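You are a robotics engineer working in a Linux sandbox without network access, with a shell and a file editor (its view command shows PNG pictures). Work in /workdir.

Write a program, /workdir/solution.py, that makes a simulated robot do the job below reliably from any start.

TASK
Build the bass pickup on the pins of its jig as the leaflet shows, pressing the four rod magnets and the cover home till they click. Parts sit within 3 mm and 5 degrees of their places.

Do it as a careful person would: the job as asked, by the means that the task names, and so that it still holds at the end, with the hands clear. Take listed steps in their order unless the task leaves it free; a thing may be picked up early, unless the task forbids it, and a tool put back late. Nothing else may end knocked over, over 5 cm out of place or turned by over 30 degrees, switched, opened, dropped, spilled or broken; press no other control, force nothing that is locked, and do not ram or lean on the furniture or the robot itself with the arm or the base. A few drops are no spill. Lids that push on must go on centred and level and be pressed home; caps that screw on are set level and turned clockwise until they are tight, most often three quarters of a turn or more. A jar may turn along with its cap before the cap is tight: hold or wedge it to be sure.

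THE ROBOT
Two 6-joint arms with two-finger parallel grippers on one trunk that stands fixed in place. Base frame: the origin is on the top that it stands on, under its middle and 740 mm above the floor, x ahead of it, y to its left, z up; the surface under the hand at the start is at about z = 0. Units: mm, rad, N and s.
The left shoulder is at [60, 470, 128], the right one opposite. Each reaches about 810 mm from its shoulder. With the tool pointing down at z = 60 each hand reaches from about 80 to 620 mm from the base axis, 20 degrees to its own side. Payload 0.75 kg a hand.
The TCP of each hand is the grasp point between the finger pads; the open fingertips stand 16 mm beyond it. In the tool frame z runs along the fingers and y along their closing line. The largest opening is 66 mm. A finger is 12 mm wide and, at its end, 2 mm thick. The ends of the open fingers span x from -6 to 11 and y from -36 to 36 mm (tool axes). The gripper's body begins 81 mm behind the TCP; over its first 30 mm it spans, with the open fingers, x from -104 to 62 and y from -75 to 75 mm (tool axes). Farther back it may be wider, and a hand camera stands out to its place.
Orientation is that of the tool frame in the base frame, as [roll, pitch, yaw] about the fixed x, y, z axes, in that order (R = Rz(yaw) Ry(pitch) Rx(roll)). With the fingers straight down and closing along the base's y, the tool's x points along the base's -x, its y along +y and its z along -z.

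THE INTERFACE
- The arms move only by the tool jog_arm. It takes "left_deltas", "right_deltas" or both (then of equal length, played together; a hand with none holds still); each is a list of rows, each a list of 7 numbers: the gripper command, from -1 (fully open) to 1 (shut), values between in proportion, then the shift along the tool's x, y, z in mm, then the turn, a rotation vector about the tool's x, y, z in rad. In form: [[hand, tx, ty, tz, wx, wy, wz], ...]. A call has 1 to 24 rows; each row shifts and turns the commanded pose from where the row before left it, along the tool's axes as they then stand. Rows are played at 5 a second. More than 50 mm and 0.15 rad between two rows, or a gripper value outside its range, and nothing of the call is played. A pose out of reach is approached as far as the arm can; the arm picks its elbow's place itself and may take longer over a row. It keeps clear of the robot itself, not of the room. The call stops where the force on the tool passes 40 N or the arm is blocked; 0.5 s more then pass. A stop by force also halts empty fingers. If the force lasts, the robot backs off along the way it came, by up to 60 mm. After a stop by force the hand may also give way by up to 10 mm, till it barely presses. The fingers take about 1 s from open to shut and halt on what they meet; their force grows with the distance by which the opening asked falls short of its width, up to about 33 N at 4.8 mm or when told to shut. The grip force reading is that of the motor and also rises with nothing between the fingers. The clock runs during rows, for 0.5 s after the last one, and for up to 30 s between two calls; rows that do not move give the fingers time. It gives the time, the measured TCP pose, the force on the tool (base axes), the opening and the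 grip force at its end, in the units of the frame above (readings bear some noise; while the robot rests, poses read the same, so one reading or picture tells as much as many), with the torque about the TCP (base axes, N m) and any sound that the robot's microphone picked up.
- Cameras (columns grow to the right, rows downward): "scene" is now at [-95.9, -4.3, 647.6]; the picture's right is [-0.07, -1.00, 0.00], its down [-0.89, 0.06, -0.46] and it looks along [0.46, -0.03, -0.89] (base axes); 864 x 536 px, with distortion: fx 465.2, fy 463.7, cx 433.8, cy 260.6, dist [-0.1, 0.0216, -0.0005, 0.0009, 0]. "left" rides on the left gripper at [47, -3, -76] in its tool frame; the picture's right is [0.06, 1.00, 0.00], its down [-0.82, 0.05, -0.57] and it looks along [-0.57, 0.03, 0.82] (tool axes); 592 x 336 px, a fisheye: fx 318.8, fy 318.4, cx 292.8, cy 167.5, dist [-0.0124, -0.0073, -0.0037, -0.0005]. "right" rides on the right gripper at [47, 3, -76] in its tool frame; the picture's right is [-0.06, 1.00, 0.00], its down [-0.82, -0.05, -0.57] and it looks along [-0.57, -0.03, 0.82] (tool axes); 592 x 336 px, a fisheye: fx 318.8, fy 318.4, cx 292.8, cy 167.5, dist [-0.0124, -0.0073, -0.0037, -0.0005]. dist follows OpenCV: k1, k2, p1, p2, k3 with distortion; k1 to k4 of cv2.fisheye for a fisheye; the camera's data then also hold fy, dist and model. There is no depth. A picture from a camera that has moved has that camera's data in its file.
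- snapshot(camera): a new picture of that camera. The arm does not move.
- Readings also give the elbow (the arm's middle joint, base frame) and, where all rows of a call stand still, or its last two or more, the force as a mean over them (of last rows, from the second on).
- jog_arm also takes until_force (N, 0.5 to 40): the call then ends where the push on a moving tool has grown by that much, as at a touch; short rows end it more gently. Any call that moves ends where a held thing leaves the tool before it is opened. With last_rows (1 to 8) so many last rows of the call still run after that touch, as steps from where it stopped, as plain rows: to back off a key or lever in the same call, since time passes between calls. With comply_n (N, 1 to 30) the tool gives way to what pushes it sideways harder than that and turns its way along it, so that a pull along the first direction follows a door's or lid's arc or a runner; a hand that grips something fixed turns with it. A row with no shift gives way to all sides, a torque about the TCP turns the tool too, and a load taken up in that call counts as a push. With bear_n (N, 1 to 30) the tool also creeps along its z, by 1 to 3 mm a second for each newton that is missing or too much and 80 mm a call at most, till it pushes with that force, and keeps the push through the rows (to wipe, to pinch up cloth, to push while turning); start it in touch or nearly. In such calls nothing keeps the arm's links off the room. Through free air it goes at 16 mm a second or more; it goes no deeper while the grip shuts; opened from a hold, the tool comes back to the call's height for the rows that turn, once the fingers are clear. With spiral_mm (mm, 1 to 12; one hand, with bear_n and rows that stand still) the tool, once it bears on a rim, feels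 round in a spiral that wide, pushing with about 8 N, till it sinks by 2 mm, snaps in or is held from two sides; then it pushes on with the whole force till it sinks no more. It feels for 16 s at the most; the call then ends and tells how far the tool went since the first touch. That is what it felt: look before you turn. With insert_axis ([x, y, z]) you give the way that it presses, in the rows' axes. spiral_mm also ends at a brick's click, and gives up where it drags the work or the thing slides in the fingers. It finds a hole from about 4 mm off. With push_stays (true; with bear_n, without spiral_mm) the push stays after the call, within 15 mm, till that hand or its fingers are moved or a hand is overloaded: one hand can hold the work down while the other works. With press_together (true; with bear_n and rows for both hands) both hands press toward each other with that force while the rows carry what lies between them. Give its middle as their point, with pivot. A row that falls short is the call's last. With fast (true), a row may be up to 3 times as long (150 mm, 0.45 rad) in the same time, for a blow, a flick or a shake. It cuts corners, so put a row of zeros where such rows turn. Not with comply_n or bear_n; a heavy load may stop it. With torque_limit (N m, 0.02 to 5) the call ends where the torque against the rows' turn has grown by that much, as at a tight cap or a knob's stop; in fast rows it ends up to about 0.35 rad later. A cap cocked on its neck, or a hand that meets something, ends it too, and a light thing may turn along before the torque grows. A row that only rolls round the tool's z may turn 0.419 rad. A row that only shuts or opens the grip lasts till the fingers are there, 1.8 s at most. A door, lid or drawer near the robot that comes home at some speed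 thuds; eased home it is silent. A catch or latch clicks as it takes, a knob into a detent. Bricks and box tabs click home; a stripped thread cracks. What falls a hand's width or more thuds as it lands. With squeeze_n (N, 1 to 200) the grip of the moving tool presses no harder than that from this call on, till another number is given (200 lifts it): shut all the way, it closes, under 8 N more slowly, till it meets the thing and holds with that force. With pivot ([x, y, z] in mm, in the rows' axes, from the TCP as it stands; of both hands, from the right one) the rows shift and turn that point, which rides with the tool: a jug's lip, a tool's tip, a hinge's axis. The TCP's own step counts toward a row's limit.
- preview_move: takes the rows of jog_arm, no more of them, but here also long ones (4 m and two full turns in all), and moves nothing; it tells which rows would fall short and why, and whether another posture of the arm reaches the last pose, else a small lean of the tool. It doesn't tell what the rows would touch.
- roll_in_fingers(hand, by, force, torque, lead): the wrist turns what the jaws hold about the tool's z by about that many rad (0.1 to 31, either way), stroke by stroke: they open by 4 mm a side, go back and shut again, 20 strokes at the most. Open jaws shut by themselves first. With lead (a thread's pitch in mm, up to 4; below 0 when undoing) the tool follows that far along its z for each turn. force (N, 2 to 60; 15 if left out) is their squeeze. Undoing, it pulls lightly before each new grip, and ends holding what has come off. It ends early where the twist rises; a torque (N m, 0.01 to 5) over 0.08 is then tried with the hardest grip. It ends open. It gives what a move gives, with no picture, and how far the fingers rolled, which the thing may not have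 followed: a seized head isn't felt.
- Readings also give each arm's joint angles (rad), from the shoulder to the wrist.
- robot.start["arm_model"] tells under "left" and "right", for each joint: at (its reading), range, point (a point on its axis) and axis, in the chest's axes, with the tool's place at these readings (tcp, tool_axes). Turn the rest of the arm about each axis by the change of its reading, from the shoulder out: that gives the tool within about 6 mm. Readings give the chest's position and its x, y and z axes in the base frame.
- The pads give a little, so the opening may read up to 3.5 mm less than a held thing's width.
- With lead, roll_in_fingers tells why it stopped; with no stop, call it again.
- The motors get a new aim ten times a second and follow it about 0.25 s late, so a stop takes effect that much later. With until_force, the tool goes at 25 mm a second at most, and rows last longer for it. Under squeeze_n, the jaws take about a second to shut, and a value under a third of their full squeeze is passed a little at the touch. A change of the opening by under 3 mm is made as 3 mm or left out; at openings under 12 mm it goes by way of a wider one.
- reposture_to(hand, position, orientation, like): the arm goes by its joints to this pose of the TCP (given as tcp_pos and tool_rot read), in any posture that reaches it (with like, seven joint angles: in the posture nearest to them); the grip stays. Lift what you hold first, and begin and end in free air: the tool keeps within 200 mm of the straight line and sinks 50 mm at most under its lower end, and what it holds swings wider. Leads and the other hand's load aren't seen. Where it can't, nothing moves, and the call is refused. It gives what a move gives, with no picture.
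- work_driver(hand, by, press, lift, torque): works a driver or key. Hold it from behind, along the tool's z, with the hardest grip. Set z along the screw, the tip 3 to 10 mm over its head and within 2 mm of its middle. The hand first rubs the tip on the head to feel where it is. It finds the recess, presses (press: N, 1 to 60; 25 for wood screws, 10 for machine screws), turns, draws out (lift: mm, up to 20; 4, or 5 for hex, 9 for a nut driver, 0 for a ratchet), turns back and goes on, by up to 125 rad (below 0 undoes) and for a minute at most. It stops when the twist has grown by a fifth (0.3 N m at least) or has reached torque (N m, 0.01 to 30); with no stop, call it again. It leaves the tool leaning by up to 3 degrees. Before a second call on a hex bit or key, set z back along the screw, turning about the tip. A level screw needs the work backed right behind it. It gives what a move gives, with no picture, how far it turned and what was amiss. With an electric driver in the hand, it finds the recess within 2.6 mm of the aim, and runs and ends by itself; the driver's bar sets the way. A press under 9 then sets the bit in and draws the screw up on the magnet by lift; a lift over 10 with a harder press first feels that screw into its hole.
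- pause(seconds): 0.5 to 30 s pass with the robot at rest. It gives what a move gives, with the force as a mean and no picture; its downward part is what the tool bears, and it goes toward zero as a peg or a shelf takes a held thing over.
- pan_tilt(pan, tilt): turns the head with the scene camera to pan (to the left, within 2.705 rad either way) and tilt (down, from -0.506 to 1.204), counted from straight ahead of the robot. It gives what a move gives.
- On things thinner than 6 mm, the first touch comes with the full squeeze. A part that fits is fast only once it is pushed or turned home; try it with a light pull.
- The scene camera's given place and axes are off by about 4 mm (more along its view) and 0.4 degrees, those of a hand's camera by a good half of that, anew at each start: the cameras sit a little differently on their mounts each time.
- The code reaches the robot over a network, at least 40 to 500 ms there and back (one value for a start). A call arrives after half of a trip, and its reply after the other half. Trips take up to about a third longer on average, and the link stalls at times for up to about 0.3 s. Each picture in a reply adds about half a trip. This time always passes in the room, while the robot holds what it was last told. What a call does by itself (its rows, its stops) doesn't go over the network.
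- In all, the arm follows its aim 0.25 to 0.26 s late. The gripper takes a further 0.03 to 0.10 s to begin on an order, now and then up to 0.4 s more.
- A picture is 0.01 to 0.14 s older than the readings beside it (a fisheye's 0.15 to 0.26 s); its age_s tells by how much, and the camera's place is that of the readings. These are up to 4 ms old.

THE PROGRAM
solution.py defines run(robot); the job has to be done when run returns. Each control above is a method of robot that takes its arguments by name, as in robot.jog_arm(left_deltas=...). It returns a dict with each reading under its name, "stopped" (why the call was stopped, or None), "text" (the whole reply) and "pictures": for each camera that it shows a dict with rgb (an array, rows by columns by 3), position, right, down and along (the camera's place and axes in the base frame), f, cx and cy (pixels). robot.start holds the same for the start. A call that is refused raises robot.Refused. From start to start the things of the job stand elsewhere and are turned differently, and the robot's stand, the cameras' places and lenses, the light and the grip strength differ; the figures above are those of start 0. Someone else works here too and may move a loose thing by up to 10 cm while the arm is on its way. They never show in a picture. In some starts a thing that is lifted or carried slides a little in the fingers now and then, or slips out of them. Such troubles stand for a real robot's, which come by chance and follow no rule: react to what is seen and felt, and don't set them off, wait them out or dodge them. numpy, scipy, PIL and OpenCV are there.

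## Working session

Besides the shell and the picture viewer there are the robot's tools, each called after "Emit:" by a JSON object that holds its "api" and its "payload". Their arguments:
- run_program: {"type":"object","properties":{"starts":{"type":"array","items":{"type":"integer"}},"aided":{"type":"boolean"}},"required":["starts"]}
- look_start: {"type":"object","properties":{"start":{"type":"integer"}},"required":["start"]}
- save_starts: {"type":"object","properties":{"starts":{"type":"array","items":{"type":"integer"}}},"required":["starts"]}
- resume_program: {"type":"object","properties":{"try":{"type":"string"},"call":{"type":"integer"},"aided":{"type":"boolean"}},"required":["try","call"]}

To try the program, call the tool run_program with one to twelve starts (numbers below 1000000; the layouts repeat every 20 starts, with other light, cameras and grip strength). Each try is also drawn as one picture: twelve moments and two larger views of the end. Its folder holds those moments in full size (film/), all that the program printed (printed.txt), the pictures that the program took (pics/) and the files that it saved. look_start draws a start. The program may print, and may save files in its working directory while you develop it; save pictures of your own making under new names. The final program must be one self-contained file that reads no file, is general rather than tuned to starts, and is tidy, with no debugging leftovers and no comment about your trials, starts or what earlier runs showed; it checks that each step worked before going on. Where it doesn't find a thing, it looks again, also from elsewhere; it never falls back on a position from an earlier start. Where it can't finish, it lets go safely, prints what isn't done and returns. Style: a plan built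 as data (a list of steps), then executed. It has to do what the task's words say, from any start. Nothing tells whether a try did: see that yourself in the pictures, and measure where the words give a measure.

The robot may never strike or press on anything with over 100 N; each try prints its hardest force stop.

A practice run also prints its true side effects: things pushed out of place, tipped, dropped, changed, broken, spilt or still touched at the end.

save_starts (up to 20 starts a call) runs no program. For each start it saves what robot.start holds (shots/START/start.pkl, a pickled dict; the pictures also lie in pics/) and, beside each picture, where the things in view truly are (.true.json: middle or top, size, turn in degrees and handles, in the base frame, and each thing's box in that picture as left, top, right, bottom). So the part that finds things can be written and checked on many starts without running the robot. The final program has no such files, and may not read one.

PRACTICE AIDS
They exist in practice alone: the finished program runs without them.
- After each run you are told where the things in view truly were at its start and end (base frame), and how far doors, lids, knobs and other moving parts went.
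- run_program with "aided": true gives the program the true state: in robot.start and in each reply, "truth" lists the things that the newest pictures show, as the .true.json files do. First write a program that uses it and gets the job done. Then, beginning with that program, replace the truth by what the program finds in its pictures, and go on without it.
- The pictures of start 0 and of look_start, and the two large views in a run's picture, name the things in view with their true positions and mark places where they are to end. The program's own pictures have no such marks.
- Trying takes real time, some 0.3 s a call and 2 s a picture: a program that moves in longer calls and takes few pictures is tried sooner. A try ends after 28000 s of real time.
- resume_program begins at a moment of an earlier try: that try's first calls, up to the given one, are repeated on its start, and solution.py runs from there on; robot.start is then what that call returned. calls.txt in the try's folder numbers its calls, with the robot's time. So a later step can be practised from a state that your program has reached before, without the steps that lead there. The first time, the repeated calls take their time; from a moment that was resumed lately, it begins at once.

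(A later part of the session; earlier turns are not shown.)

```bash
cd /workdir/dev; cat p8_arm.py
```

```text
# ---------------------------------------------------------------- the arms

DRAWS = np.random.default_rng(0).normal(size=(200, 1, 6))
DRAWS = (DRAWS * [[1], [-1]]).reshape(-1, 6)


class Trouble(Exception):
    """A step did not go as planned."""


def backed_off(tool, distance):
    return shifted(tool, distance * unit(0.4 * UP - tool[:3, 2]))


class Arm:
    """One arm. Goals are true poses; the command and the readings are in the motors' own reckoning."""

    PARKED = np.array([0.0, -0.55, 1.9, 0.0, 1.6, 0.0])
    ROW_SHIFT, ROW_TURN, ROWS = 35.0, 0.13, 24
    # A joint slides once its command leads it by more than its play, and creeps by a share of a smaller lead.
    PLAY = np.array([[-3, -24, -9, -2.7, -4.2, -2.8], [3, 14.5, 7, 2.7, 4.4, 2.8]]) / 1000
    CREEP = np.array([0.08, 0.025, 0.06, 0, 0, 0])
    LEAD_PER_TORQUE = np.array([7, 12, 7.7, 40, 16, 0]) / 1000
    LEAD_DOUBT = np.array([0.7, 1.4, 1.8, 1.2, 1.5, 1.0]) / 1000
    TORQUE_TRUST = {"shifted": np.array([0.3, 0.25, 0.25, 0.4, 0.4, 0]),
                    "turned": np.array([0.3, 0.5, 0.8, 0.6, 0.9, 0])}

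    def __init__(self, robot, hand, bench):
        self.robot, self.hand, self.bench, self.survey = robot, hand, bench, bench.survey
        self.chain = self.survey.chains[hand]
        self.reply = robot.start
        self.read = self.command = tool_reading(robot.start, hand)
        self.asked = WIDEST
        self.load, self.grasp, self.last_down = None, None, None
        self.parked = False

    @property
    def errors(self):
        return self.survey.joint_errors(self.hand)

    @property
    def pose(self):
        return self.chain.pose(self.chain.joints(self.read) + self.errors)

    @property
    def down(self):
        return -self.pose[2, :3]

    @property
    def opening(self):
        return self.reply[self.hand + "_opening"]

    @property
    def force(self):
        return np.array(self.reply.get(self.hand + "_mean force", self.reply[self.hand + "_ft_force"]))

    def angles(self, pose):
        """The motors' angles for a true pose, or None if it is out of reach."""
        q = self.chain.joints(pose)
        return None if q is None or self.chain.slack(q - self.errors) < -0.12 else q - self.errors

    def as_read(self, pose):
        q = self.angles(pose)
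        if q is None:
            raise Trouble(f"the {self.hand} hand cannot reach its goal")
        return self.chain.pose(q)

    def balls(self, q, opening, load=None):
        """Balls that cover the hand, its load and the forearm at the motors' angles."""
        pose, _, points = self.chain.links(q + self.errors)
        rows = hand_balls(round(opening))
        if load:
            rows = np.r_[rows, np.insert(apply(load.pose, load.kind.shape.edges[::3, :3]), 3, 1.0, axis=1)]
        forearm = points[2] + np.outer(np.linspace(0.3, 1, 5), points[4] - points[2])
        return np.r_[np.c_[apply(pose, rows[:, :3]), rows[:, 3]], np.insert(forearm, 3, 50.0, axis=1)]

    def rows(self, poses):
        grip = float(np.clip(1 - 2 * self.asked / WIDEST, -1, 1))
        steps = [inverse(before) @ pose for before, pose in zip([self.command] + poses, poses)]
        return [[grip, *step[:3, 3].tolist(), *turn_vector(step[:3, :3]).tolist()] for step in steps]

    def trailing(self, poses):
        """Where the joints come to rest after the commands, each trailing its own by up to its play."""
        q = self.chain.joints(self.read)
        for pose in poses:
            aim = self.chain.joints(pose)
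            q = aim - np.clip(aim - q, *self.PLAY)
        return q

    def note(self, reply):
        self.reply, self.read = reply, tool_reading(reply, self.hand)
        self.bench.snaps += str(reply.get("heard")).count("snap")
        self.bench.pops += str(reply.get("heard")).count("pop")
        if self.load and self.opening < self.grasp.span(self.load.kind) - 5:
            self.load = None

    def reckon(self, before, expected, turned):
        """Mends the estimate of the command by how the joints went and by the torques that they read."""
        q, aim = self.chain.joints(self.read), self.chain.joints(self.command)
        rates = self.chain.jacobian(q, apply(self.read, [0, 0, -self.chain.hand]))
        torques = -rates.T @ np.r_[self.force / 1000, self.reply[self.hand + "_wrist_torque"]]
        lead = aim - (expected if turned else q)
        lead += self.TORQUE_TRUST["turned" if turned else "shifted"] * (torques * self.LEAD_PER_TORQUE - lead)
        if not turned:
            lead += np.where(np.abs(q - before) > 0.003, np.sign(q - before), 0)
        self.command = self.chain.pose(q + np.clip(lead, *self.PLAY))

    def play(self, poses, free=True, **options):
        """Commands the poses in turn; tells why the arm stopped short, if it did."""
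        self.parked = False
        for first in range(0, len(poses), self.ROWS):
            part = poses[first:first + self.ROWS]
            rows, before, expected = self.rows(part), self.chain.joints(self.read), self.trailing(part)
            try:
                self.note(self.robot.jog_arm(**{self.hand + "_deltas": rows}, **options))
            except self.robot.Refused as refusal:
                raise Trouble(f"the {self.hand} arm refused a move: {refusal}")
            self.command = part[-1]
            reason = self.reply["stopped"] or next((key for key in self.reply if "out of reach" in key), None)
            if reason:
                self.command = self.read
                return reason
            if free:
                self.reckon(before, expected, np.abs(rows)[:, 4:].max() > 1e-6)
        return None

    def leading(self, goal, poses=()):
        """The command that takes the joints to a pose as read, after the given commands."""
        q, before = self.chain.joints(goal), self.trailing([self.command, *poses])
        return self.chain.pose(q + np.clip(self.PLAY[1] * (q - before) / 0.003, *self.PLAY))

    def best_shift(self, wanted, weights):
        """The shift of the command that best brings about a small step of the tool, given the joints' play."""
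        q = self.chain.joints(self.read)
        rates = self.chain.jacobian(q, self.read[:3, 3])
        joint_rates = np.linalg.inv(rates)[:, :3]
        shifts = np.linalg.inv(joint_rates[:3])
        leads = self.chain.joints(self.command) - q + DRAWS[:10] * self.LEAD_DOUBT
        best = joint_rates[:3] @ wanted[:3]
        for scatter in (0.015, 0.006, 0.002, 0.0007):
            trials = np.r_[best + scatter * DRAWS[:, :3] * [0.4, 1, 1], [best]]
            lead = leads + (trials @ (joint_rates @ shifts).T)[:, None]
            moves = lead - (1 - self.CREEP) * np.clip(lead, *self.PLAY)
            cost = (((moves @ rates.T - wanted) @ weights.T) ** 2).sum(axis=2).mean(axis=1)
            best = trials[(cost + ((trials * 8) ** 2).sum(axis=1)).argmin()]
        return shifts @ best

    def line(self, end, pace=1.0, start=None):
        """Poses from the start, or else the command, straight to the end."""
        start = self.command if start is None else start
        step = offset(end, start)
        count = int(max(norm(step[:3]) / self.ROW_SHIFT, norm(step[3:]) / self.ROW_TURN) / pace) + 1
        return [nudged(start, step * (i + 1) / count) for i in range(count)]

    def sweep(self, waypoints):
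        """Joint angles along straight legs through the waypoints, one for each row."""
        path = []
        for start, end in zip(waypoints, waypoints[1:]):
            poses = [self.chain.pose(q) for q in np.linspace(start, end, 9)]
            steps = np.array([offset(after, before) for before, after in zip(poses, poses[1:])])
            count = 8 * max(np.linalg.norm(steps[:, :3], axis=1).max() / self.ROW_SHIFT,
                            np.linalg.norm(steps[:, 3:], axis=1).max() / self.ROW_TURN)
            path += list(np.linspace(start, end, int(count) + 2)[1:])
        return path

    def allows(self, poses):
        """Whether the robot itself would go through the poses."""
        some = poses[::-1][::-(-len(poses) // self.ROWS)][::-1]
        try:
            reply = self.robot.preview_move(**{self.hand + "_deltas": self.rows(some)})
        except self.robot.Refused:
            return False
        return not any("fall short" in key for key in reply)

    def routes(self, start, end):
        """Waypoints between two postures, the shorter ways first."""
        def raised(q, by):
            return q + [0, -by, 0, 0, by, 0] if q[4] + by < 2 else q + [0, -by, 0, 0, 0, 0]
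        yield [start, end]
        for by in (0.08, 0.2, 0.4):
            yield [start, raised(start, by), raised(end, by), end]
        for waist, shoulder, elbow in ((0.6, 0.0, 1.6), (0.5, -0.4, 1.8), (0.3, -0.6, 2.0)):
            for by in (0.1, 0.35):
                turns = [np.array([waist, shoulder, elbow, 0, 1.5, q[5]]) for q in (start, end)]
                yield [start, raised(start, by), *turns, raised(end, by), end]

    def free_paths(self, start, end):
        """Paths between two postures with the room at each of their rows, the tight ones last."""
        obstacles, opening = self.bench.obstacles(), max(self.opening, self.asked)
        ends = [obstacles.room(self.balls(q, opening, self.load)) for q in (start, end)]
        tight = []
        for waypoints in self.routes(start, end):
            path = self.sweep(waypoints)
            near = np.linalg.norm(np.array(path)[:, None] - [start, end], axis=2)
            rooms = np.array([obstacles.room(self.balls(q, opening, self.load)) for q in path])
            if all(self.chain.slack(q) > -0.13 for q in path):
                if (rooms > np.minimum((ends + 25 * near - 2).min(axis=1), 14)).all():
                    yield path, rooms
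                elif (rooms > np.minimum((ends + 10 * near - 3).min(axis=1), 8)).all():
                    tight.append((path, rooms))
        yield from tight

    def way_to(self, end):
        """Poses through free air to the motors' angles, closer together where there is little room; or None."""
        start = self.chain.joints(self.command)
        for path, rooms in islice(self.free_paths(start, end), 5):
            poses = [self.chain.pose(q) for before, after, room in zip([start] + path, path, rooms)
                     for q in np.linspace(before, after, 2 if room > 28 else 4)[1:]]
            if self.allows(poses):
                return poses
        return None

    def follow(self, poses):
        reason = self.play(poses + poses[-1:]) if poses else "there is no free way"
        if reason:
            raise Trouble(f"the {self.hand} arm did not arrive: {reason}")

    def travel(self, pose):
        self.follow(self.way_to(self.chain.joints(self.as_read(pose))))
        self.go(pose)

    def park(self):
        if not self.parked:
            self.follow(self.way_to(self.PARKED))
            self.parked = True

    def grip(self, opening, rest=5, **options):
        self.asked = opening
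        self.play([self.command] * rest, **options)

    def go(self, goal, pace=1.0):
        """Straight to a pose nearby, to within a few millimetres."""
        poses = []
        for pose in self.line(self.as_read(goal), pace, self.read):
            poses += self.line(self.leading(pose, poses), 1.1, poses[-1] if poses else None)
        self.follow(poses)

    def steer(self, goal, way=-UP, shift=0.5, depth=0.8, rounds=12):
        """Closes in on the goal along the way by pure shifts; tells whether it got there."""
        goal = self.as_read(goal)
        weights = np.diag([1, 1, 1, 15, 15, 15.0])
        weights[:3, :3] -= 0.55 * np.outer(way, way)
        for _ in range(rounds):
            error = offset(goal, self.read)
            along = error[:3] @ way
            aside = norm(error[:3] - along * way)
            if aside < shift and -2 * depth < along < depth:
                return True
            error[:3] -= way * min(max(along, 0), max(0.4 * along - 0.6, 0) + max(aside - shift, 0))
            self.follow(self.line(shifted(self.command, self.best_shift(error, weights))))
        return False

    def look(self):
        """A picture from the hand, with the motors' angles and the camera's true pose."""
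        view = View(self.robot.snapshot(camera=self.hand)["pictures"][self.hand])
        view.angles = self.chain.joints(self.read)
        view.pose = self.survey.camera(self.hand, view.angles)
        return view

    def blockers(self):
        """What the fingers and their load hide, in the camera's axes."""
        solids = finger_solids(self.opening)
        if self.load:
            solids += moved_solids(self.load.kind.screens, self.load.pose)
        return moved_solids(solids, inverse(self.survey.mount(self.hand)))

    def bearing(self):
        """By how many N the upward force exceeds what the joints' friction alone could show."""
        rates = self.chain.jacobian(self.chain.joints(self.read), apply(self.read, [0, 0, -self.chain.hand]))
        sinking = np.linalg.solve(rates[:3, :3], -1000 * UP)
        return self.force[2] - (self.PLAY[:, :3] / self.LEAD_PER_TORQUE[:3] * sinking).max(axis=0).sum()

    def touch(self, goal, gate=2.0, aim=0.45, beyond=3.0, push=2.0):
        """Sinks onto the goal, passing the gate's height only within the aim; tells whether anything bore the tool."""
        goal, level = self.as_read(goal), np.inf
        for count in range(60):
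            error = offset(goal, self.read)
            height, aside = -error[2], norm(error[:2])
            if self.bearing() > push:
                return True
            if height < -beyond:
                break
            level = min(level, height + 0.5) - 0.7
            if height > gate + 1:
                level = gate + 0.4 * (height - gate - 1)
            elif height > gate - 1 and aside > aim * (1 + count / 25):
                level = gate
            error[2:] = max(level - height, -8), 0, 0, 0
            self.follow([shifted(self.command, self.best_shift(error, np.diag([1, 1, 0.6, 10, 10, 10])))] * 2)
        return False

    def ease(self):
        """Stops pressing: a stop by force on the way up brings the command back to the tool's height."""
        command = self.command
        if self.play(self.line(shifted(command, 9 * UP), 0.1), False, until_force=0.5):
            self.command = shifted(command, (self.read - command)[2, 3] * UP)

    def bear(self, force, rows, **options):
        """Bears straight down with so many N, and eases off again."""
        if not self.play([self.command] * rows, False, bear_n=force, insert_axis=self.down.tolist(), **options):
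            self.command = self.read
            self.ease()

    def feel_in(self, width, force):
        """Bears down and feels round in a spiral till the load sinks in, then pushes it as far as it goes."""
        self.bear(force, 2, spiral_mm=width)

    def push(self, force):
        self.bear(force, 16)

    def rise(self, height):
        """Straight up by short steps, so as to draw the load out of its guides."""
        start = self.pose
        for level in np.arange(3, height + 3, 3):
            self.steer(shifted(start, level * UP), UP, 0.8, 1.0, 3)

    def take(self, load, grasp):
        self.load, self.grasp, self.last_down = load, grasp, self.down

    def let_go(self):
        """Opens the fingers a little, stops pressing and draws them back."""
        self.load = None
        self.grip(min(self.opening + 11, WIDEST), 6)
        if self.bearing() > 0:
            self.ease()
        self.back_off(12, 0.3)
        self.asked = WIDEST if self.opening > 30 else self.asked
        self.back_off(33, 0.5)

    def back_off(self, distance, pace):
        ways = backed_off(self.pose, distance), shifted(self.pose, distance * UP)
        self.go(max(ways, key=lambda pose: min(self.chain.slack(self.angles(pose)), 0)), pace)
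```

```bash
cd /workdir/dev; cat p9_eyes.py p10_grasp.py
```

```text
# ---------------------------------------------------------------- looking

def is_near(pose, seat, height=1.6, tilt=4 * DEG):
    """Whether a part is in line with its seat, and no higher and no more tilted than given."""
    miss = offset(pose, seat)
    return norm(miss[:2]) < 2.5 and -1.6 < miss[2] < height and norm(miss[3:5]) < tilt


class Eyes:
    """Keeps the bench's record in step with what the cameras show."""

    HEAD_TURNS = [(0.0, 1.05), (-0.5, 1.0), (0.5, 1.0)]

    def __init__(self, robot, bench):
        self.robot, self.bench, self.survey = robot, bench, bench.survey
        self.head = None
        self.misses = []

    def scene_chart(self, head):
        """A chart of the scene camera's picture, brought in line with the survey."""
        if head != self.head:
            self.robot.pan_tilt(pan=head[0], tilt=head[1])
            self.head = head
        self.robot.pause(seconds=0.5)
        view = View(self.robot.snapshot(camera="scene")["pictures"]["scene"])
        view.pose = shifted(view.pose, (self.survey.jig - self.survey.first_jig)[:3, 3] * [1, 1, 0])
        return Chart(view, [(0, self.bench.far_edge), (-600, 600)])

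    def find_jig(self):
        for head in self.HEAD_TURNS:
            chart = self.scene_chart(head)
            for merit, pose in chart.find(JIG)[:1]:
                if merit > 0.3:
                    self.bench.far_edge = chart.far_edge()
                    self.survey.first_jig = flat(*pose[:2, 3], 0, yaw_of(pose) % np.pi)
                    return
        raise Trouble("the jig is not to be seen")

    def levels(self, kind):
        """The heights that a thing may lie at, each with the floor beside it, the usual one first."""
        others = [(height, height) for height in (0, BOARD.height, JIG.height, BAR_TOP + 1)]
        return [(RIB_TOP, BOARD.height)] + others if kind in (LONG_PLATE, SHORT_PLATE) else others

    def seek(self, chart, kind, count, blockers=()):
        """Adds to the record the things of a kind that the chart shows, till it has so many."""
        found = []
        for rank, (base, floor) in enumerate(self.levels(kind) if kind in PARTS else [(0, 0)]):
            if len(self.bench.all(kind)) + sum(merit > 0.6 for merit, _ in found) >= count:
                break
            for merit, pose in chart.find(kind, base, count + 4):
                thing = Thing(kind, pose, floor=floor)
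                merit -= 0.1 * bool(rank) + 0.1 * sum(norm((pose[:3, 3] - miss)[:2]) < 12 for miss in self.misses)
                if kind not in PARTS or self.is_plausible(thing, chart.camera[:3, 3], blockers):
                    found.append((merit, thing))
        for merit, thing in sorted(found, key=lambda entry: -entry[0]):
            same = self.bench.all(kind)
            if merit > 0.35 and len(same) < count and all(norm(thing.place - other.place) > 13 for other in same):
                self.bench.things.append(thing)

    def is_plausible(self, thing, eye, blockers):
        """Whether something carries the thing, nothing else takes its place, and nothing hides it from the eye."""
        middle = thing.place + UP * (1 if thing.kind is MAGNET else 4)
        under, inside = self.bench.obstacles().gaps([(*thing.place[:2], thing.floor - 2), middle])
        screws = apply(self.survey.jig, [(x, y, JIG.height) for x, y in SCREWS])
        return ((thing.floor == 0 or under < 1) and inside > 0
                and np.linalg.norm(screws - thing.place, axis=1).min() > 11
                and not hidden(middle[None], eye, self.bench.work().solids() + list(blockers), 2.5)[0])

    def look_over(self, wanted, needed=None):
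        """Finds the wanted numbers of things afresh, and turns the head too if the needed kind is lacking."""
        before, self.bench.things = self.bench.things, []
        for head in self.HEAD_TURNS:
            chart = self.scene_chart(head)
            for kind, count in wanted.items():
                self.seek(chart, kind, count)
            if needed is None or self.bench.all(needed):
                break
        for thing, old in product(self.bench.things, before):
            if thing.is_like(old):
                thing.pose = old.pose
        self.bench.things += [thing for thing in before if thing.kind not in PARTS and not self.bench.all(thing.kind)]

    def look_for(self, arm, kind):
        """Seeks one thing of a kind in a picture from the hand."""
        view = arm.look()
        chart = Chart(view, [(0, self.bench.far_edge), (-600, 600)])
        self.seek(chart, kind, 1, moved_solids(arm.blockers(), view.pose))

    def sight_jig(self, arm, least):
        """Adds a sighting of the jig to the survey, if its match is good enough."""
        view = arm.look()
        prior, rates = self.survey.expect(arm.hand, view.angles)
        spread = self.survey.doubt(rates)
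        fit = view.locate(self.bench.work().shape, prior, spread, arm.blockers(), 4, 3)
        if fit.match > least:
            self.survey.add(arm.hand, view.angles, fit, prior, spread)
        return fit.match > least

    def sight(self, arm, thing, view, others=()):
        """Mends a thing's pose by a picture from the hand; gives the match, or zero if the thing is not there."""
        axes = in_axes(view.pose[:3, :3])
        spread = axes @ (thing.spread + JITTER) @ axes.T
        blockers = arm.blockers() + moved_solids(others, inverse(view.pose))
        fit = view.locate(thing.shape, inverse(view.pose) @ thing.pose, spread, blockers, 3, 2)
        if fit.match < (0.27 if thing.kind is MAGNET else 0.42):
            return 0.0
        thing.pose = view.pose @ fit.pose
        thing.spread = axes.T @ np.linalg.inv(np.linalg.inv(spread) + fit.information) @ axes
        return fit.match

    def sight_load(self, arm, view):
        """Mends the pose of what the hand holds, which may have slid; raises Trouble if it is not there."""
        if not arm.load:
            raise Trouble("the part has slipped out of the fingers")
        load, mount = arm.load, self.survey.mount(arm.hand)
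        axes = in_axes(mount[:3, :3])
        fingers = moved_solids(finger_solids(load.kind.width + 2), inverse(mount)) if load.kind is not MAGNET else []
        sliding = spread_of(0.8, [0.5, 4, 0.5]) if load.kind is MAGNET else spread_of([3, 1, 3], [0.5, 10, 0.5])
        sliding[:3, :3] += 12 * (np.outer(arm.last_down, arm.last_down) + np.outer(arm.down, arm.down))
        arm.last_down = arm.down
        still, slid = (view.locate(load.shape, inverse(mount) @ load.pose, axes @ spread @ axes.T, fingers, 3, 2)
                       for spread in (load.spread, sliding))
        fit = slid if slid.match > still.match + 0.07 else still
        if max(still.match, slid.match) < 0.25:
            raise Trouble(f"the {load.kind.name} is not seen in the hand")
        if fit.match > 0.38:
            load.pose, load.spread = mount @ fit.pose, spread_of(0.4, [0.4, 1.0, 0.4])

    def sight_seated(self, arm, kind, goal, entry):
        """The pose on the jig of a part that is seen in its seat, or over it up to the entry's height; or None."""
        view, work = arm.look(), self.bench.work()
        if not self.sight(arm, work, view, Thing(kind, work.pose @ goal).solids()):
            return None
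        found = [(0.0, None)]
        for lift in (0.0, 0.6 * entry):
            part = Thing(kind, shifted(work.pose @ goal, lift * UP), spread_of([1.5, 1.5, 1 + lift / 3], 2 + lift / 3))
            match = self.sight(arm, part, view, work.solids() if kind is MAGNET else ())
            found.append((match - 0.05 * bool(lift), inverse(work.pose) @ part.pose))
        pose = max(found, key=lambda option: option[0])[1]
        return pose if pose is not None and is_near(pose, goal, entry + 1.5, 12 * DEG) else None


# ---------------------------------------------------------------- grasps

HOVER = 45.0


def heading_of(thing):
    axis = thing.pose[:3, 2 if thing.kind is MAGNET else 0]
    return np.arctan2(axis[1], axis[0])


def tips_at(point, heading, lean):
    """The tool's pose that has the lowest part of the fingertips at a point."""
    rotation = tool_axes(heading, lean)
    corners = np.array([[x, 0, FINGERTIP] for x in TIP_CORNERS]) @ rotation.T
    share = 0.5 + 0.5 * np.clip(lean / (25 * DEG), -1, 1)
    tip = share * corners[0] + (1 - share) * corners[1]
    return frame(point - np.r_[tip[:2], corners[:, 2].min()], rotation)


class Grasp(namedtuple("Grasp", "arm heading lean roll along gap endwise")):
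    """A way to take a thing: the tool's heading, lean and roll, how far from the middle, and the jaws' spare room."""

    def span(self, kind):
        return kind.length if self.endwise else kind.width

    def tool(self, thing):
        heading = self.heading + wrap(heading_of(thing) + self.endwise * np.pi / 2 - self.heading, np.pi)
        ahead, bite = about_z(heading)[:, 0], bite_of(thing)
        if self.roll:
            bite = min(bite, 1.5) + ((self.span(thing.kind) + self.gap) / 2 + 2) * abs(np.sin(self.roll))
        point = thing.place + self.along * ahead + (bite - thing.kind.lying[2, 3]) * UP
        return frame(point, turn(self.roll * ahead)) @ tips_at(np.zeros(3), heading, self.lean)

    def toward(self, thing):
        """The same hold on the thing as it lies elsewhere."""
        return self._replace(heading=heading_of(thing) + self.endwise * np.pi / 2, gap=8 if self.roll else 14)

    def cost(self, thing, obstacles):
        tool = self.tool(thing)
        poses = [shifted(tool, 3 * UP), backed_off(tool, HOVER)]
        return strain(self.arm, poses, self.span(thing.kind) + self.gap, obstacles, -4) + (14 - self.gap) / 20


def bite_of(thing):
    """How far over the thing's foot the fingertips are to be."""
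    on_ribs = thing.place[2] - thing.kind.lying[2, 3] > thing.floor + 5
    return thing.kind.bite if on_ribs else max(thing.kind.bite, 0.0)


def squared(kind, hold):
    """A thing's pose in the tool's axes once the jaws have centred it and turned it in line."""
    axis = hold[:3, 2 if kind is MAGNET else 0]
    return frame(hold[:3, 3] * [1, 0, 1], turn(np.cross(axis, unit(axis * [1, 0, 1]))) @ hold[:3, :3])


def upright_hold(kind, hold):
    """A held thing's pose in the tool's axes, turned so that its top is up and its x toward the heading."""
    if kind is MAGNET:
        top = hold[:3, 2] * np.sign(hold[:3, 2] @ [1, 0, -1])
        ahead = unit(np.cross([0, 1, 0], top))
    else:
        top, ahead = hold[:3, 2], hold[:3, 0] * -np.sign(hold[0, 0])
    return frame(hold[:3, 3], np.array([ahead, np.cross(top, ahead), top]).T)


def strain(arm, poses, opening, obstacles, least_room=0.0):
    """What it costs the arm to take the poses; infinite where it cannot."""
    cost = 0.0
    for pose in poses:
        q = arm.angles(pose)
        if arm.chain.slack(q) < 0.04:
            return np.inf
        room = obstacles.room(arm.balls(q, opening))
        if room < least_room:
            return np.inf
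        cramp = max(0, 1 - room / 2) ** 2 + max(0, q[2] - 2.4)
        cost = max(cost, 0.08 / (arm.chain.slack(q) + 0.02) + abs(q[3]) / 4 + cramp)
    return cost


Move = namedtuple("Move", "cost thing grasp goal")


def cheapest(options):
    """The possible options, each with its cost in first place, in the order of their costs."""
    return sorted((option for option in options if option[0] < np.inf), key=lambda option: option[0])


class Planner:
    """Chooses who takes which thing, how, and whether it first has to be laid down somewhere handier."""

    FLAT_LEANS = (0, 10, -10, 20, -20, 30, -30, 40, -40, 50, -50)
    MAGNET_LEANS = (-40, -45, -35, -50)

    def __init__(self, arms, bench):
        self.arms, self.bench = arms, bench
        self.tried = []

    def staleness(self, grasp, thing):
        """A cost for a grasp like those that have been tried on the thing before, to no avail."""
        return sum(0.3 + 0.5 * (abs(wrap(old.heading - grasp.heading)) < 0.5) + 0.3 * (old.lean == grasp.lean)
                   for old, place in self.tried if old.arm is grasp.arm and norm(place - thing.place) < 12)

    def fitted(self, grasp, thing, obstacles, to_seat):
        """The cost and the grasp with the opening and the place along the thing that suit its neighbours best."""
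        best = np.inf, grasp
        shifts = (0,) if to_seat and thing.kind is MAGNET else (0, -4, 4)
        for shift, gap in product(shifts, (8, 4) if grasp.roll else (14, 8, 4)):
            option = grasp._replace(along=grasp.along + shift, gap=gap)
            if abs(option.along) <= max(6, (thing.kind.length - thing.kind.width) / 2):
                cost = option.cost(thing, obstacles) + abs(shift) / 20
                best = min(best, (cost, option), key=lambda entry: entry[0])
                if grasp.arm.angles(option.tool(thing)) is None or cost < 1:
                    break
        return best

    def grasps(self, thing, to_seat):
        """The grasps that suit a thing where it lies, each with its cost."""
        quarters, leans, rolls, alongs = (0, 2), self.FLAT_LEANS, (0,), (0,)
        if to_seat and thing.kind is MAGNET:
            leans, alongs = self.MAGNET_LEANS, (-6,)
        elif not to_seat:
            rolls = (0, -12, 12) if thing.kind.height > 4 else rolls
            quarters, alongs = (range(4), alongs) if thing.kind is MAGNET else (quarters, (0, -20, 20))
        obstacles = self.bench.obstacles(thing)
        for arm, quarter, lean, roll, along in product(self.arms, quarters, leans, rolls, alongs):
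            grasp = Grasp(arm, heading_of(thing) + quarter * np.pi / 2, lean * DEG, roll * DEG, along, 14, quarter % 2)
            cost, grasp = self.fitted(grasp, thing, obstacles, to_seat)
            if cost < np.inf and not (roll and grasp.endwise):
                cost += abs(lean - leans[0]) * DEG + abs(roll) / 15 + abs(along - alongs[0]) / 20
                yield cost + 0.5 * grasp.endwise + self.staleness(grasp, thing), grasp

    def seating(self, thing, grasp, seat):
        """The cheapest turn of the seat for a grasp, as cost and pose on the jig."""
        hold = upright_hold(thing.kind, inverse(grasp.tool(thing)) @ thing.pose)
        obstacles = self.bench.obstacles(thing)
        options = []
        for yaw in np.arange(0, 360, 15 if thing.kind is MAGNET else 180) * DEG:
            goal = seat @ flat(0, 0, 0, yaw)
            tool = self.bench.survey.jig @ goal @ inverse(hold)
            poses = [shifted(tool, UP), shifted(tool, HOVER * UP), backed_off(tool, HOVER)]
            cost = strain(grasp.arm, poses, thing.kind.width + (0 if thing.kind is MAGNET else 6), obstacles)
            options.append((cost + 0.4 * abs(np.sin(yaw)), goal))
        return min(options, key=lambda option: option[0])

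    def direct_moves(self, things, seat, seatings):
        """The ways to bring one of the things straight to the seat, the cheapest first."""
        moves = []
        for thing in things:
            for cost, grasp in self.grasps(thing, True):
                key = grasp.arm, grasp.lean
                if key not in seatings:
                    seatings[key] = self.seating(thing, grasp, seat)
                moves.append(Move(cost + seatings[key][0], thing, grasp, seatings[key][1]))
        return cheapest(moves)

    def free_spots(self, thing):
        """Places on the mat with room for the thing and the hand, the roomiest first."""
        grid = np.array(list(product(range(200, 441, 30), range(-300, 301, 30), [6.0])))
        room = Obstacles(self.bench.solids(thing) + self.bench.robot_solids).gaps(grid) - thing.kind.length / 2
        merit = np.minimum(room, 50) - 0.1 * np.linalg.norm(grid - self.bench.survey.jig[:3, 3], axis=1)
        return [grid[i, :2] for i in np.argsort(-merit) if room[i] > 12]

    def layings(self, thing):
        """The thing as it might lie at free spots, for each heading of the hand."""
        return [Thing(thing.kind, flat(*spot, 0, heading) @ thing.kind.lying)
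                for spot in self.free_spots(thing)[:24:2] for heading in np.arange(0, 360, 30) * DEG]

    def staging_moves(self, things, seat):
        """The ways to lay one of the things down where it can be taken to the seat, the cheapest first."""
        moves, seatings = [], {}
        for thing in things:
            onward = {laid: self.direct_moves([laid], seat, seatings) for laid in self.layings(thing)}
            obstacles = self.bench.obstacles(thing)
            for cost, grasp in cheapest(self.grasps(thing, False))[:14]:
                options = [Move(cost + grasp.toward(laid).cost(laid, obstacles) + 2 * ways[0].cost, thing, grasp, laid)
                           for laid, ways in onward.items() if ways]
                moves += cheapest(options)[:2]
        return cheapest(moves)

    def moves(self, things, seat):
        """The easy direct moves, then the hard ones and those by way of a handier place."""
        direct = self.direct_moves(things, seat, {})
        yield from [move for move in direct if move.cost < 2.2]
        hard = [move._replace(cost=2 * move.cost) for move in direct if move.cost >= 2.2]
        yield from cheapest(hard + self.staging_moves(things, seat))

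    def destination(self, move):
        """The tool's pose at the end of a move."""
        if isinstance(move.goal, Thing):
            return move.grasp.toward(move.goal).tool(move.goal)
        hold = upright_hold(move.thing.kind, inverse(move.grasp.tool(move.thing)) @ move.thing.pose)
        return self.bench.survey.jig @ move.goal @ inverse(hold)

    def refuge(self, arm):
        """A pose of the tool that lays its load on the mat as it was taken up."""
        obstacles = self.bench.obstacles()
        laid = min(self.layings(arm.load), key=lambda laid: arm.grasp.toward(laid).cost(laid, obstacles))
        return arm.grasp.toward(laid).tool(laid)

    def pressings(self, point, heading, opening):
        """Arms with poses that put their fingertips on a point of the work, the easiest and most upright first."""
        obstacles, options = self.bench.obstacles(), []
        for arm, about, lean in product(self.arms, (0, np.pi), (0, 15, -15, 30)):
            tool = tips_at(point, heading + about, lean * DEG)
            cost = strain(arm, [shifted(tool, 5 * UP), shifted(tool, HOVER * UP)], opening, obstacles)
            options.append((cost + abs(lean) / 15, arm, tool))
        return cheapest(options)
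```

```bash
cd /workdir/dev; cat p1_geom.py p2_shapes.py p3_view.py
```

```text
from collections import namedtuple
from functools import lru_cache
from itertools import islice, product

import cv2
import numpy as np
from scipy import ndimage
from scipy.spatial import ConvexHull

UP = np.array([0.0, 0.0, 1.0])
DEG = np.pi / 180


# ---------------------------------------------------------------- geometry

def turn(vector):
    return cv2.Rodrigues(np.asarray(vector, float).reshape(3, 1))[0]


def turn_vector(rotation):
    skew = np.array([rotation[2, 1] - rotation[1, 2], rotation[0, 2] - rotation[2, 0],
                     rotation[1, 0] - rotation[0, 1]]) / 2
    if np.trace(rotation) > 2.99:
        return skew * (1 + skew @ skew / 6)
    return cv2.Rodrigues(np.ascontiguousarray(rotation))[0].ravel()


def about_x(angle):
    c, s = np.cos(angle), np.sin(angle)
    return np.array([[1, 0, 0], [0, c, -s], [0, s, c]])


def about_y(angle):
    c, s = np.cos(angle), np.sin(angle)
    return np.array([[c, 0, s], [0, 1, 0], [-s, 0, c]])


def about_z(angle):
    c, s = np.cos(angle), np.sin(angle)
    return np.array([[c, -s, 0], [s, c, 0], [0, 0, 1]])


def frame(position=(0, 0, 0), rotation=np.eye(3)):
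    pose = np.eye(4)
    pose[:3, :3] = rotation
    pose[:3, 3] = position
    return pose


def inverse(pose):
    return frame(-pose[:3, :3].T @ pose[:3, 3], pose[:3, :3].T)


def apply(pose, points):
    return np.asarray(points, float) @ pose[:3, :3].T + pose[:3, 3]


def shifted(pose, shift):
    return frame(pose[:3, 3] + shift, pose[:3, :3])


def nudged(pose, step):
    """The pose moved by step[:3] and turned about its own origin by step[3:], in the outer axes."""
    return frame(pose[:3, 3] + step[:3], turn(step[3:]) @ pose[:3, :3])


def offset(pose, reference):
    """The step that nudges the reference to the pose."""
    return np.r_[pose[:3, 3] - reference[:3, 3], turn_vector(pose[:3, :3] @ reference[:3, :3].T)]


def flat(x, y, z, yaw):
    return frame((x, y, z), about_z(yaw))


def yaw_of(pose):
    return np.arctan2(pose[1, 0], pose[0, 0])


def wrap(angle, period=2 * np.pi):
    return (angle + period / 2) % period - period / 2


def norm(vector):
    return float(np.linalg.norm(vector))


def unit(vectors):
    return vectors / np.maximum(np.linalg.norm(vectors, axis=-1, keepdims=True), 1e-9)


def cross_matrix(v):
    return np.array([[0, -v[2], v[1]], [v[2], 0, -v[0]], [-v[1], v[0], 0]])


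def tool_axes(heading, lean=0.0):
    """Fingers down, the camera looking toward the heading; a positive lean raises the camera's side."""
    return about_z(heading) @ about_y(np.pi + lean)


class Chain:
    """The kinematics of one arm: waist, shoulder, elbow and a wrist of three meeting axes."""

    JOINTS = [0, 1, 3, 4, 5, 6]

    def __init__(self, model, chest):
        at = np.array(model["at"])[self.JOINTS]
        points = np.array(model["point"])[self.JOINTS] + chest
        self.limits = np.array(model["range"])[self.JOINTS]
        self.side = np.sign(model["axis"][0][2])
        self.shoulder = points[1]
        self.upper = norm(points[2] - points[1])
        self.fore = norm(points[4] - points[2])
        self.hand = norm(np.array(model["tcp"]) + chest - points[4])
        azimuth = self.side * at[0]
        outward = np.array([np.cos(azimuth), np.sin(azimuth), 0])
        self.crank = np.arctan2((points[2] - points[1]) @ outward, points[2, 2] - points[1, 2]) - at[1]

    def links(self, q):
        """The tool's pose, and each joint's axis and a point on it."""
        waist = about_z(self.side * q[0])
        fore = waist @ about_y(q[1] + q[2])
        rolled = fore @ about_z(self.side * q[3])
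        tool = rolled @ about_y(q[4]) @ about_z(self.side * q[5])
        bend = q[1] + self.crank
        elbow = self.shoulder + waist @ [self.upper * np.sin(bend), 0, self.upper * np.cos(bend)]
        wrist = elbow + self.fore * fore[:, 2]
        axes = np.array([self.side * UP, waist[:, 1], waist[:, 1], self.side * fore[:, 2], rolled[:, 1],
                         self.side * tool[:, 2]])
        points = np.array([self.shoulder, self.shoulder, elbow, wrist, wrist, wrist])
        return frame(wrist + self.hand * tool[:, 2], tool), axes, points

    def pose(self, q):
        return self.links(q)[0]

    def jacobian(self, q, point):
        _, axes, points = self.links(q)
        return np.hstack([np.cross(axes, point - points), axes]).T

    def joints(self, pose):
        """The elbow-up angles for a pose, limits aside; None beyond the arm's length."""
        reach = pose[:3, 3] - self.hand * pose[:3, 2] - self.shoulder
        azimuth = np.arctan2(reach[1], reach[0])
        cosine = (reach @ reach - self.upper ** 2 - self.fore ** 2) / (2 * self.upper * self.fore)
        if abs(cosine) >= 1:
            return None
        bend = np.arccos(cosine)
        upper = (np.arctan2(np.hypot(*reach[:2]), reach[2])
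                 - np.arctan2(self.fore * np.sin(bend), self.upper + self.fore * cosine))
        wrist = (about_z(azimuth) @ about_y(upper + bend)).T @ pose[:3, :3]
        return np.array([self.side * azimuth, upper - self.crank, bend + self.crank,
                         self.side * np.arctan2(wrist[1, 2], wrist[0, 2]),
                         np.arctan2(np.hypot(wrist[0, 2], wrist[1, 2]), wrist[2, 2]),
                         self.side * np.arctan2(wrist[2, 1], -wrist[2, 0])])

    def slack(self, q):
        """How far the angles are from their ends, the trunk, a stretched elbow and a straight wrist."""
        if q is None:
            return -1.0
        return min((q - self.limits[:, 0]).min(), (self.limits[:, 1] - q).min(), 3 * (1.33 - q[0]),
                   q[2] - self.crank - 0.2, q[4] - 0.25, 2.0 - abs(q[3]))


# ---------------------------------------------------------------- shapes

def oval(length, width, spacing=2.0, x=0.0, y=0.0):
    """Points and outward normals round an oval with half-circle ends."""
    radius, half = width / 2, (length - width) / 2
    count = max(6, int(np.pi * radius / spacing))
    angles = (np.arange(count) + 0.5) / count * np.pi - np.pi / 2
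    normals = np.c_[np.cos(angles), np.sin(angles)]
    points = normals * radius + [half, 0]
    count = int(2 * half / spacing)
    if count:
        along = half - (np.arange(count) + 0.5) / count * 2 * half
        points = np.r_[points, np.c_[along, np.full(count, radius)]]
        normals = np.r_[normals, np.tile([0.0, 1.0], (count, 1))]
    return np.r_[points, -points] + [x, y], np.r_[normals, -normals]


def circle(diameter, x=0.0, y=0.0):
    return oval(diameter, diameter, 1.5, x, y)


def oblong(length, width, spacing=2.5):
    rows = []
    for size, other, normal in ((length, width, (0.0, 1.0)), (width, length, (1.0, 0.0))):
        count = int(size / spacing)
        along = ((np.arange(count) + 0.5) / count - 0.5) * size
        rows.append(np.c_[np.outer(along, normal[::-1]) + np.multiply(normal, other / 2),
                          np.tile(normal, (count, 1))])
    rows = np.vstack(rows)
    return np.r_[rows[:, :2], -rows[:, :2]], np.r_[rows[:, 2:], -rows[:, 2:]]


class Shape:
    """A thing as the cameras see it: edges between faces, upright rods, and convex solids that hide."""

    def __init__(self):
        self.edges = np.zeros((0, 14))
        self.rods = []
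        self.solids = []

    def rim(self, outline, z, facing=1, hole=False, weight=1.0, wall=0.0, slopes=(0, 90)):
        """The edge between a face that looks up or down and a wall of the given height, each with its slope."""
        points, normals = outline
        count = len(points)
        sides = np.c_[-normals if hole else normals, np.zeros(count)]
        faces = [facing * UP * np.cos(slope * DEG) + sides * np.sin(slope * DEG) for slope in slopes]
        rows = np.c_[points, np.full(count, z), np.cross(UP, sides), faces[0], faces[1],
                     np.full(count, weight), np.full(count, wall)]
        self.edges = np.r_[self.edges, rows]
        return self

    def solid(self, outline, bottom, top):
        points, normals = outline
        angles = np.arange(0, 360, 90 if len(np.unique(normals, axis=0)) == 4 else 15) * DEG
        normals = np.c_[np.cos(angles), np.sin(angles)]
        planes = np.c_[normals, np.zeros(len(angles)), -(points @ normals.T).max(axis=0)]
        self.solids.append(np.r_[planes, [[0, 0, 1, -top], [0, 0, -1, bottom]]])
        return self

    def block(self, outline, bottom, top, foot_weight=0.3):
        self.rim(outline, top, wall=top - bottom).solid(outline, bottom, top)
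        return self.rim(outline, bottom, -1, weight=foot_weight) if foot_weight else self

    def rod(self, diameter, x, y, bottom, top, weight=1.0):
        self.rods.append((np.array([x, y, bottom]), np.array([x, y, top]), diameter / 2, weight))
        return self

    def add(self, other, pose):
        rotation = pose[:3, :3]
        edges = other.edges.copy()
        edges[:, :12] = (edges[:, :12].reshape(-1, 4, 3) @ rotation.T).reshape(-1, 12)
        edges[:, :3] += pose[:3, 3]
        self.edges = np.r_[self.edges, edges]
        self.rods += [(apply(pose, a), apply(pose, b), radius, weight) for a, b, radius, weight in other.rods]
        self.solids += moved_solids(other.solids, pose)
        return self

    def outline(self, eye, others=()):
        """The edge points seen from the eye, their tangents and their weights."""
        edges = self.edges
        sight = unit(eye - edges[:, :3])
        face, side = (sight * edges[:, 6:9]).sum(axis=1), (sight * edges[:, 9:12]).sum(axis=1)
        thin_wall = (side > 0) & (face > 0) & (np.abs(side * edges[:, 13] - 1.2) < 0.9)
        rows = [np.c_[edges[:, :6], edges[:, 12] * np.where(thin_wall, 0.3, 1)][(face > 0.05) | (side > 0.08)]]
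        for bottom, top, radius, weight in self.rods:
            axis = unit(top - bottom)
            aside = unit(np.cross(axis, eye - bottom)) * radius
            count = max(2, int(norm(np.cross(top - bottom, unit(eye - bottom))) / 1.2))
            middle = bottom + np.outer((np.arange(count) + 0.5) / count, top - bottom)
            rows.append(np.c_[np.r_[middle + aside, middle - aside], np.tile(np.r_[axis, weight], (2 * count, 1))])
        rows = np.vstack(rows)
        rows = rows[~hidden(rows[:, :3], eye, self.solids, -0.6) & ~hidden(rows[:, :3], eye, others, 0.8)]
        return rows[:, :3], rows[:, 3:6], rows[:, 6]


def moved_solids(solids, pose):
    back = inverse(pose)
    return [planes @ back for planes in solids]


def hull(points):
    return np.unique(np.round(ConvexHull(points).equations, 6), axis=0)


def hidden(points, eye, solids, growth):
    """Which points lie behind any of the convex solids, each grown by so many mm."""
    result = np.zeros(len(points), bool)
    for planes in solids:
        start = points @ planes[:, :3].T + planes[:, 3] - growth
        rate = (eye - points) @ planes[:, :3].T
        rate[np.abs(rate) < 1e-9] = 1e-9
        crossing = -start / rate
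        enter = np.where(rate < 0, crossing, 0).max(axis=1, initial=0)
        leave = np.where(rate > 0, crossing, 1).min(axis=1, initial=1)
        result |= enter < leave
    return result


# ---------------------------------------------------------------- pictures

class View:
    """One picture with its camera; poses of things are given in the camera's axes."""

    def __init__(self, picture):
        self.rgb = np.asarray(picture["rgb"], np.float32)
        self.smooth = cv2.GaussianBlur(self.rgb, (0, 0), 0.7)
        left, _, right = np.linalg.svd(np.array([picture["right"], picture["down"], picture["along"]]).T)
        self.pose = frame(picture["position"], left @ right)
        self.focal = np.array([picture["f"], picture.get("fy", picture["f"])])
        self.centre = np.array([picture["cx"], picture["cy"]])
        self.dist = np.r_[picture.get("dist", []), np.zeros(5)][:5]
        self.fisheye = picture.get("model") == "fisheye"

    def project(self, points):
        k = self.dist
        if self.fisheye:
            radius = np.maximum(np.hypot(points[..., 0], points[..., 1]), 1e-9)
            angle = np.arctan2(radius, points[..., 2])
            square = np.minimum(angle ** 2, 1.7)
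            bent = angle * (1 + square * (k[0] + square * (k[1] + square * (k[2] + square * k[3]))))
            return points[..., :2] * (bent / radius)[..., None] * self.focal + self.centre
        depth = np.maximum(points[..., 2], 1e-3)
        x, y = points[..., 0] / depth, points[..., 1] / depth
        square = np.minimum(x * x + y * y, 2.5)
        radial = 1 + square * (k[0] + square * (k[1] + square * k[4]))
        bent = np.stack([x * radial + 2 * k[2] * x * y + k[3] * (square + 2 * x * x),
                         y * radial + k[2] * (square + 2 * y * y) + 2 * k[3] * x * y], axis=-1)
        return bent * self.focal + self.centre

    def inside(self, pixels, border=3):
        height, width = self.rgb.shape[:2]
        return ((pixels > border) & (pixels < [width - 1 - border, height - 1 - border])).all(axis=-1)

    def colours(self, pixels, image=None):
        return cv2.remap(self.smooth if image is None else image, pixels.astype(np.float32), None,
                         cv2.INTER_LINEAR, borderMode=cv2.BORDER_REPLICATE)

    def contour(self, shape, pose, blockers=(), border=3):
        """A shape's visible edge points: in its own axes, as pixels, their pixel normals, their weights."""
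        back = inverse(pose)
        points, tangents, weights = shape.outline(back[:3, 3], moved_solids(blockers, back))
        pixels = self.project(apply(pose, points))
        along = self.project(apply(pose, points + 0.1 * tangents)) - pixels
        keep = self.inside(pixels, border)
        spacing = np.minimum(np.linalg.norm(along, axis=1) * 10, 1)
        return points[keep], pixels[keep], (unit(along)[:, ::-1] * [1, -1])[keep], (weights * spacing)[keep]

    def edge_offsets(self, pixels, normals, reach):
        """How far along each normal the likeliest edge lies, and its strength."""
        steps = np.arange(-reach - 1.5, reach + 1.6, 0.5)
        line = pixels[:, None] + normals[:, None] * steps[:, None]
        aside = (normals[:, ::-1] * [0.8, -0.8])[:, None]
        profile = (self.colours(line + aside) + self.colours(line - aside)) / 2
        slope = np.linalg.norm(profile[:, 2:] - profile[:, :-2], axis=2)
        before, here, after = slope[:, :-2], slope[:, 1:-1], slope[:, 2:]
        steps = steps[2:-2]
        peaks = np.where((here >= before) & (here > after), here, 0)
        best = (np.sqrt(peaks) * np.exp(-0.5 * (steps / reach) ** 2)).argmax(axis=1)
        at = np.arange(len(pixels)), best
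        bend = np.minimum(before[at] - 2 * here[at] + after[at], -1e-6)
        return steps[best] + 0.25 * np.clip((before[at] - after[at]) / bend, -1, 1), peaks[at]

    def pixel_rates(self, pose, points, normals):
        """Pixels moved along the normals for each unit of a nudge of the pose."""
        seen = apply(pose, points)
        pixels = self.project(seen)
        rates = np.stack([((self.project(seen + 0.01 * axis) - pixels) * normals).sum(axis=1) * 100
                          for axis in np.eye(3)], axis=1)
        return np.c_[rates, np.cross(seen - pose[:3, 3], rates)]

    def refine(self, shape, pose, prior, spread, blockers=(), reaches=(6, 4, 3, 2, 2, 1.5, 1.5)):
        """Fits a shape's edges to the picture's, given a prior pose and its covariance."""
        stiffness = np.linalg.inv(spread)
        fit = Fit(pose, np.zeros((6, 6)), 0.0, 0.0)
        for reach in reaches:
            points, pixels, normals, weights = self.contour(shape, pose, blockers)
            if len(points) < 6:
                return Fit(pose, np.zeros((6, 6)), 0.0, 0.0)
            offsets, strength = self.edge_offsets(pixels, normals, reach)
            rates = self.pixel_rates(pose, points, normals)
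            trust = weights * np.clip((strength - 2) / 10, 0, 1)
            drift, step = offset(pose, prior), np.zeros(6)
            for scale in (reach / 2, reach / 3, max(reach / 4, 0.45)):
                heed = EDGE_WEIGHT * trust / (1 + ((offsets - rates @ step) / scale) ** 2) ** 2
                information = rates.T @ (rates * heed[:, None])
                step = np.linalg.solve(information + stiffness, rates.T @ (heed * offsets) - stiffness @ drift)
            pose = nudged(pose, step)
            support = float((trust * np.exp(-0.5 * ((offsets - rates @ step) / 0.8) ** 2)).sum())
            fit = Fit(pose, information, support / weights.sum(), support)
        return fit

    def likely_shifts(self, shape, pose, spread, blockers, count):
        """The nudges within the prior that slide the shape's outline onto the most edges."""
        points, pixels, normals, weights = self.contour(shape, pose, blockers, border=-20)
        if len(points) < 6:
            return []
        middle = points.mean(axis=0, keepdims=True)
        rates = np.vstack([self.pixel_rates(pose, middle, axis[None]) for axis in np.eye(2)])
        scatter = rates @ spread @ rates.T + np.eye(2)
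        spans = np.minimum(3 * np.sqrt(np.diag(scatter)), 70)
        grid = np.stack(np.meshgrid(*[np.arange(-span, span + 1, 1.5) for span in spans]), axis=-1)
        gradients = [cv2.GaussianBlur(cv2.Sobel(self.rgb, cv2.CV_32F, dx, 1 - dx) / 8, (0, 0), 1.3) for dx in (1, 0)]
        score = np.zeros(grid.shape[:2])
        for i in range(0, len(points), 1 + len(points) // 120):
            across, down = (self.colours(pixels[i] + grid, image) for image in gradients)
            normal = np.linalg.norm(across * normals[i, 0] + down * normals[i, 1], axis=2)
            tangent = np.linalg.norm(across * normals[i, 1] - down * normals[i, 0], axis=2)
            score += weights[i] * np.tanh(np.maximum(normal - tangent, 0) / 8) * self.inside(pixels[i] + grid, 0)
        score *= np.exp(-0.03 * ((grid @ np.linalg.inv(scatter)) * grid).sum(axis=2))
        peaks = np.argwhere((score == ndimage.maximum_filter(score, 5)) & (score > 0))
        peaks = sorted(peaks, key=lambda at: -score[tuple(at)])[:count]
        return [spread @ rates.T @ np.linalg.solve(scatter, grid[tuple(at)]) for at in peaks]

    def locate(self, shape, prior, spread, blockers=(), tries=3, rounds=1):
        """The best fit of a shape that is expected near the prior pose."""
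        stiffness = np.linalg.inv(spread)

        def merit(fit):
            drift = offset(fit.pose, prior)
            return np.sqrt(fit.support * fit.match) * np.exp(-0.008 * drift @ stiffness @ drift)
        best, start = self.refine(shape, prior, prior, spread, blockers), prior
        for _ in range(rounds):
            starts = [nudged(start, step) for step in self.likely_shifts(shape, start, spread, blockers, tries)]
            best = max([best] + [self.refine(shape, pose, prior, spread, blockers) for pose in starts], key=merit)
            wider = self.refine(shape, best.pose, prior, spread, blockers, (12, 8, 5, 3, 2, 1.5, 1.5))
            best = max(best, wider, key=merit)
            start = best.pose
        return best


EDGE_WEIGHT = 0.5


class Fit:
    """A fitted pose, what the picture tells of it, and the share and number of its edges that were found."""

    def __init__(self, pose, information, match, support):
        self.pose, self.information, self.match, self.support = pose, information, match, support


def spread_of(shift, angle, rotation=np.eye(3)):
    """The covariance of a pose from its errors along and about the given axes (mm, degrees)."""
    axes = np.kron(np.eye(2), rotation)
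    return axes @ np.diag(np.r_[np.ones(3) * shift, np.ones(3) * angle * DEG] ** 2) @ axes.T
```

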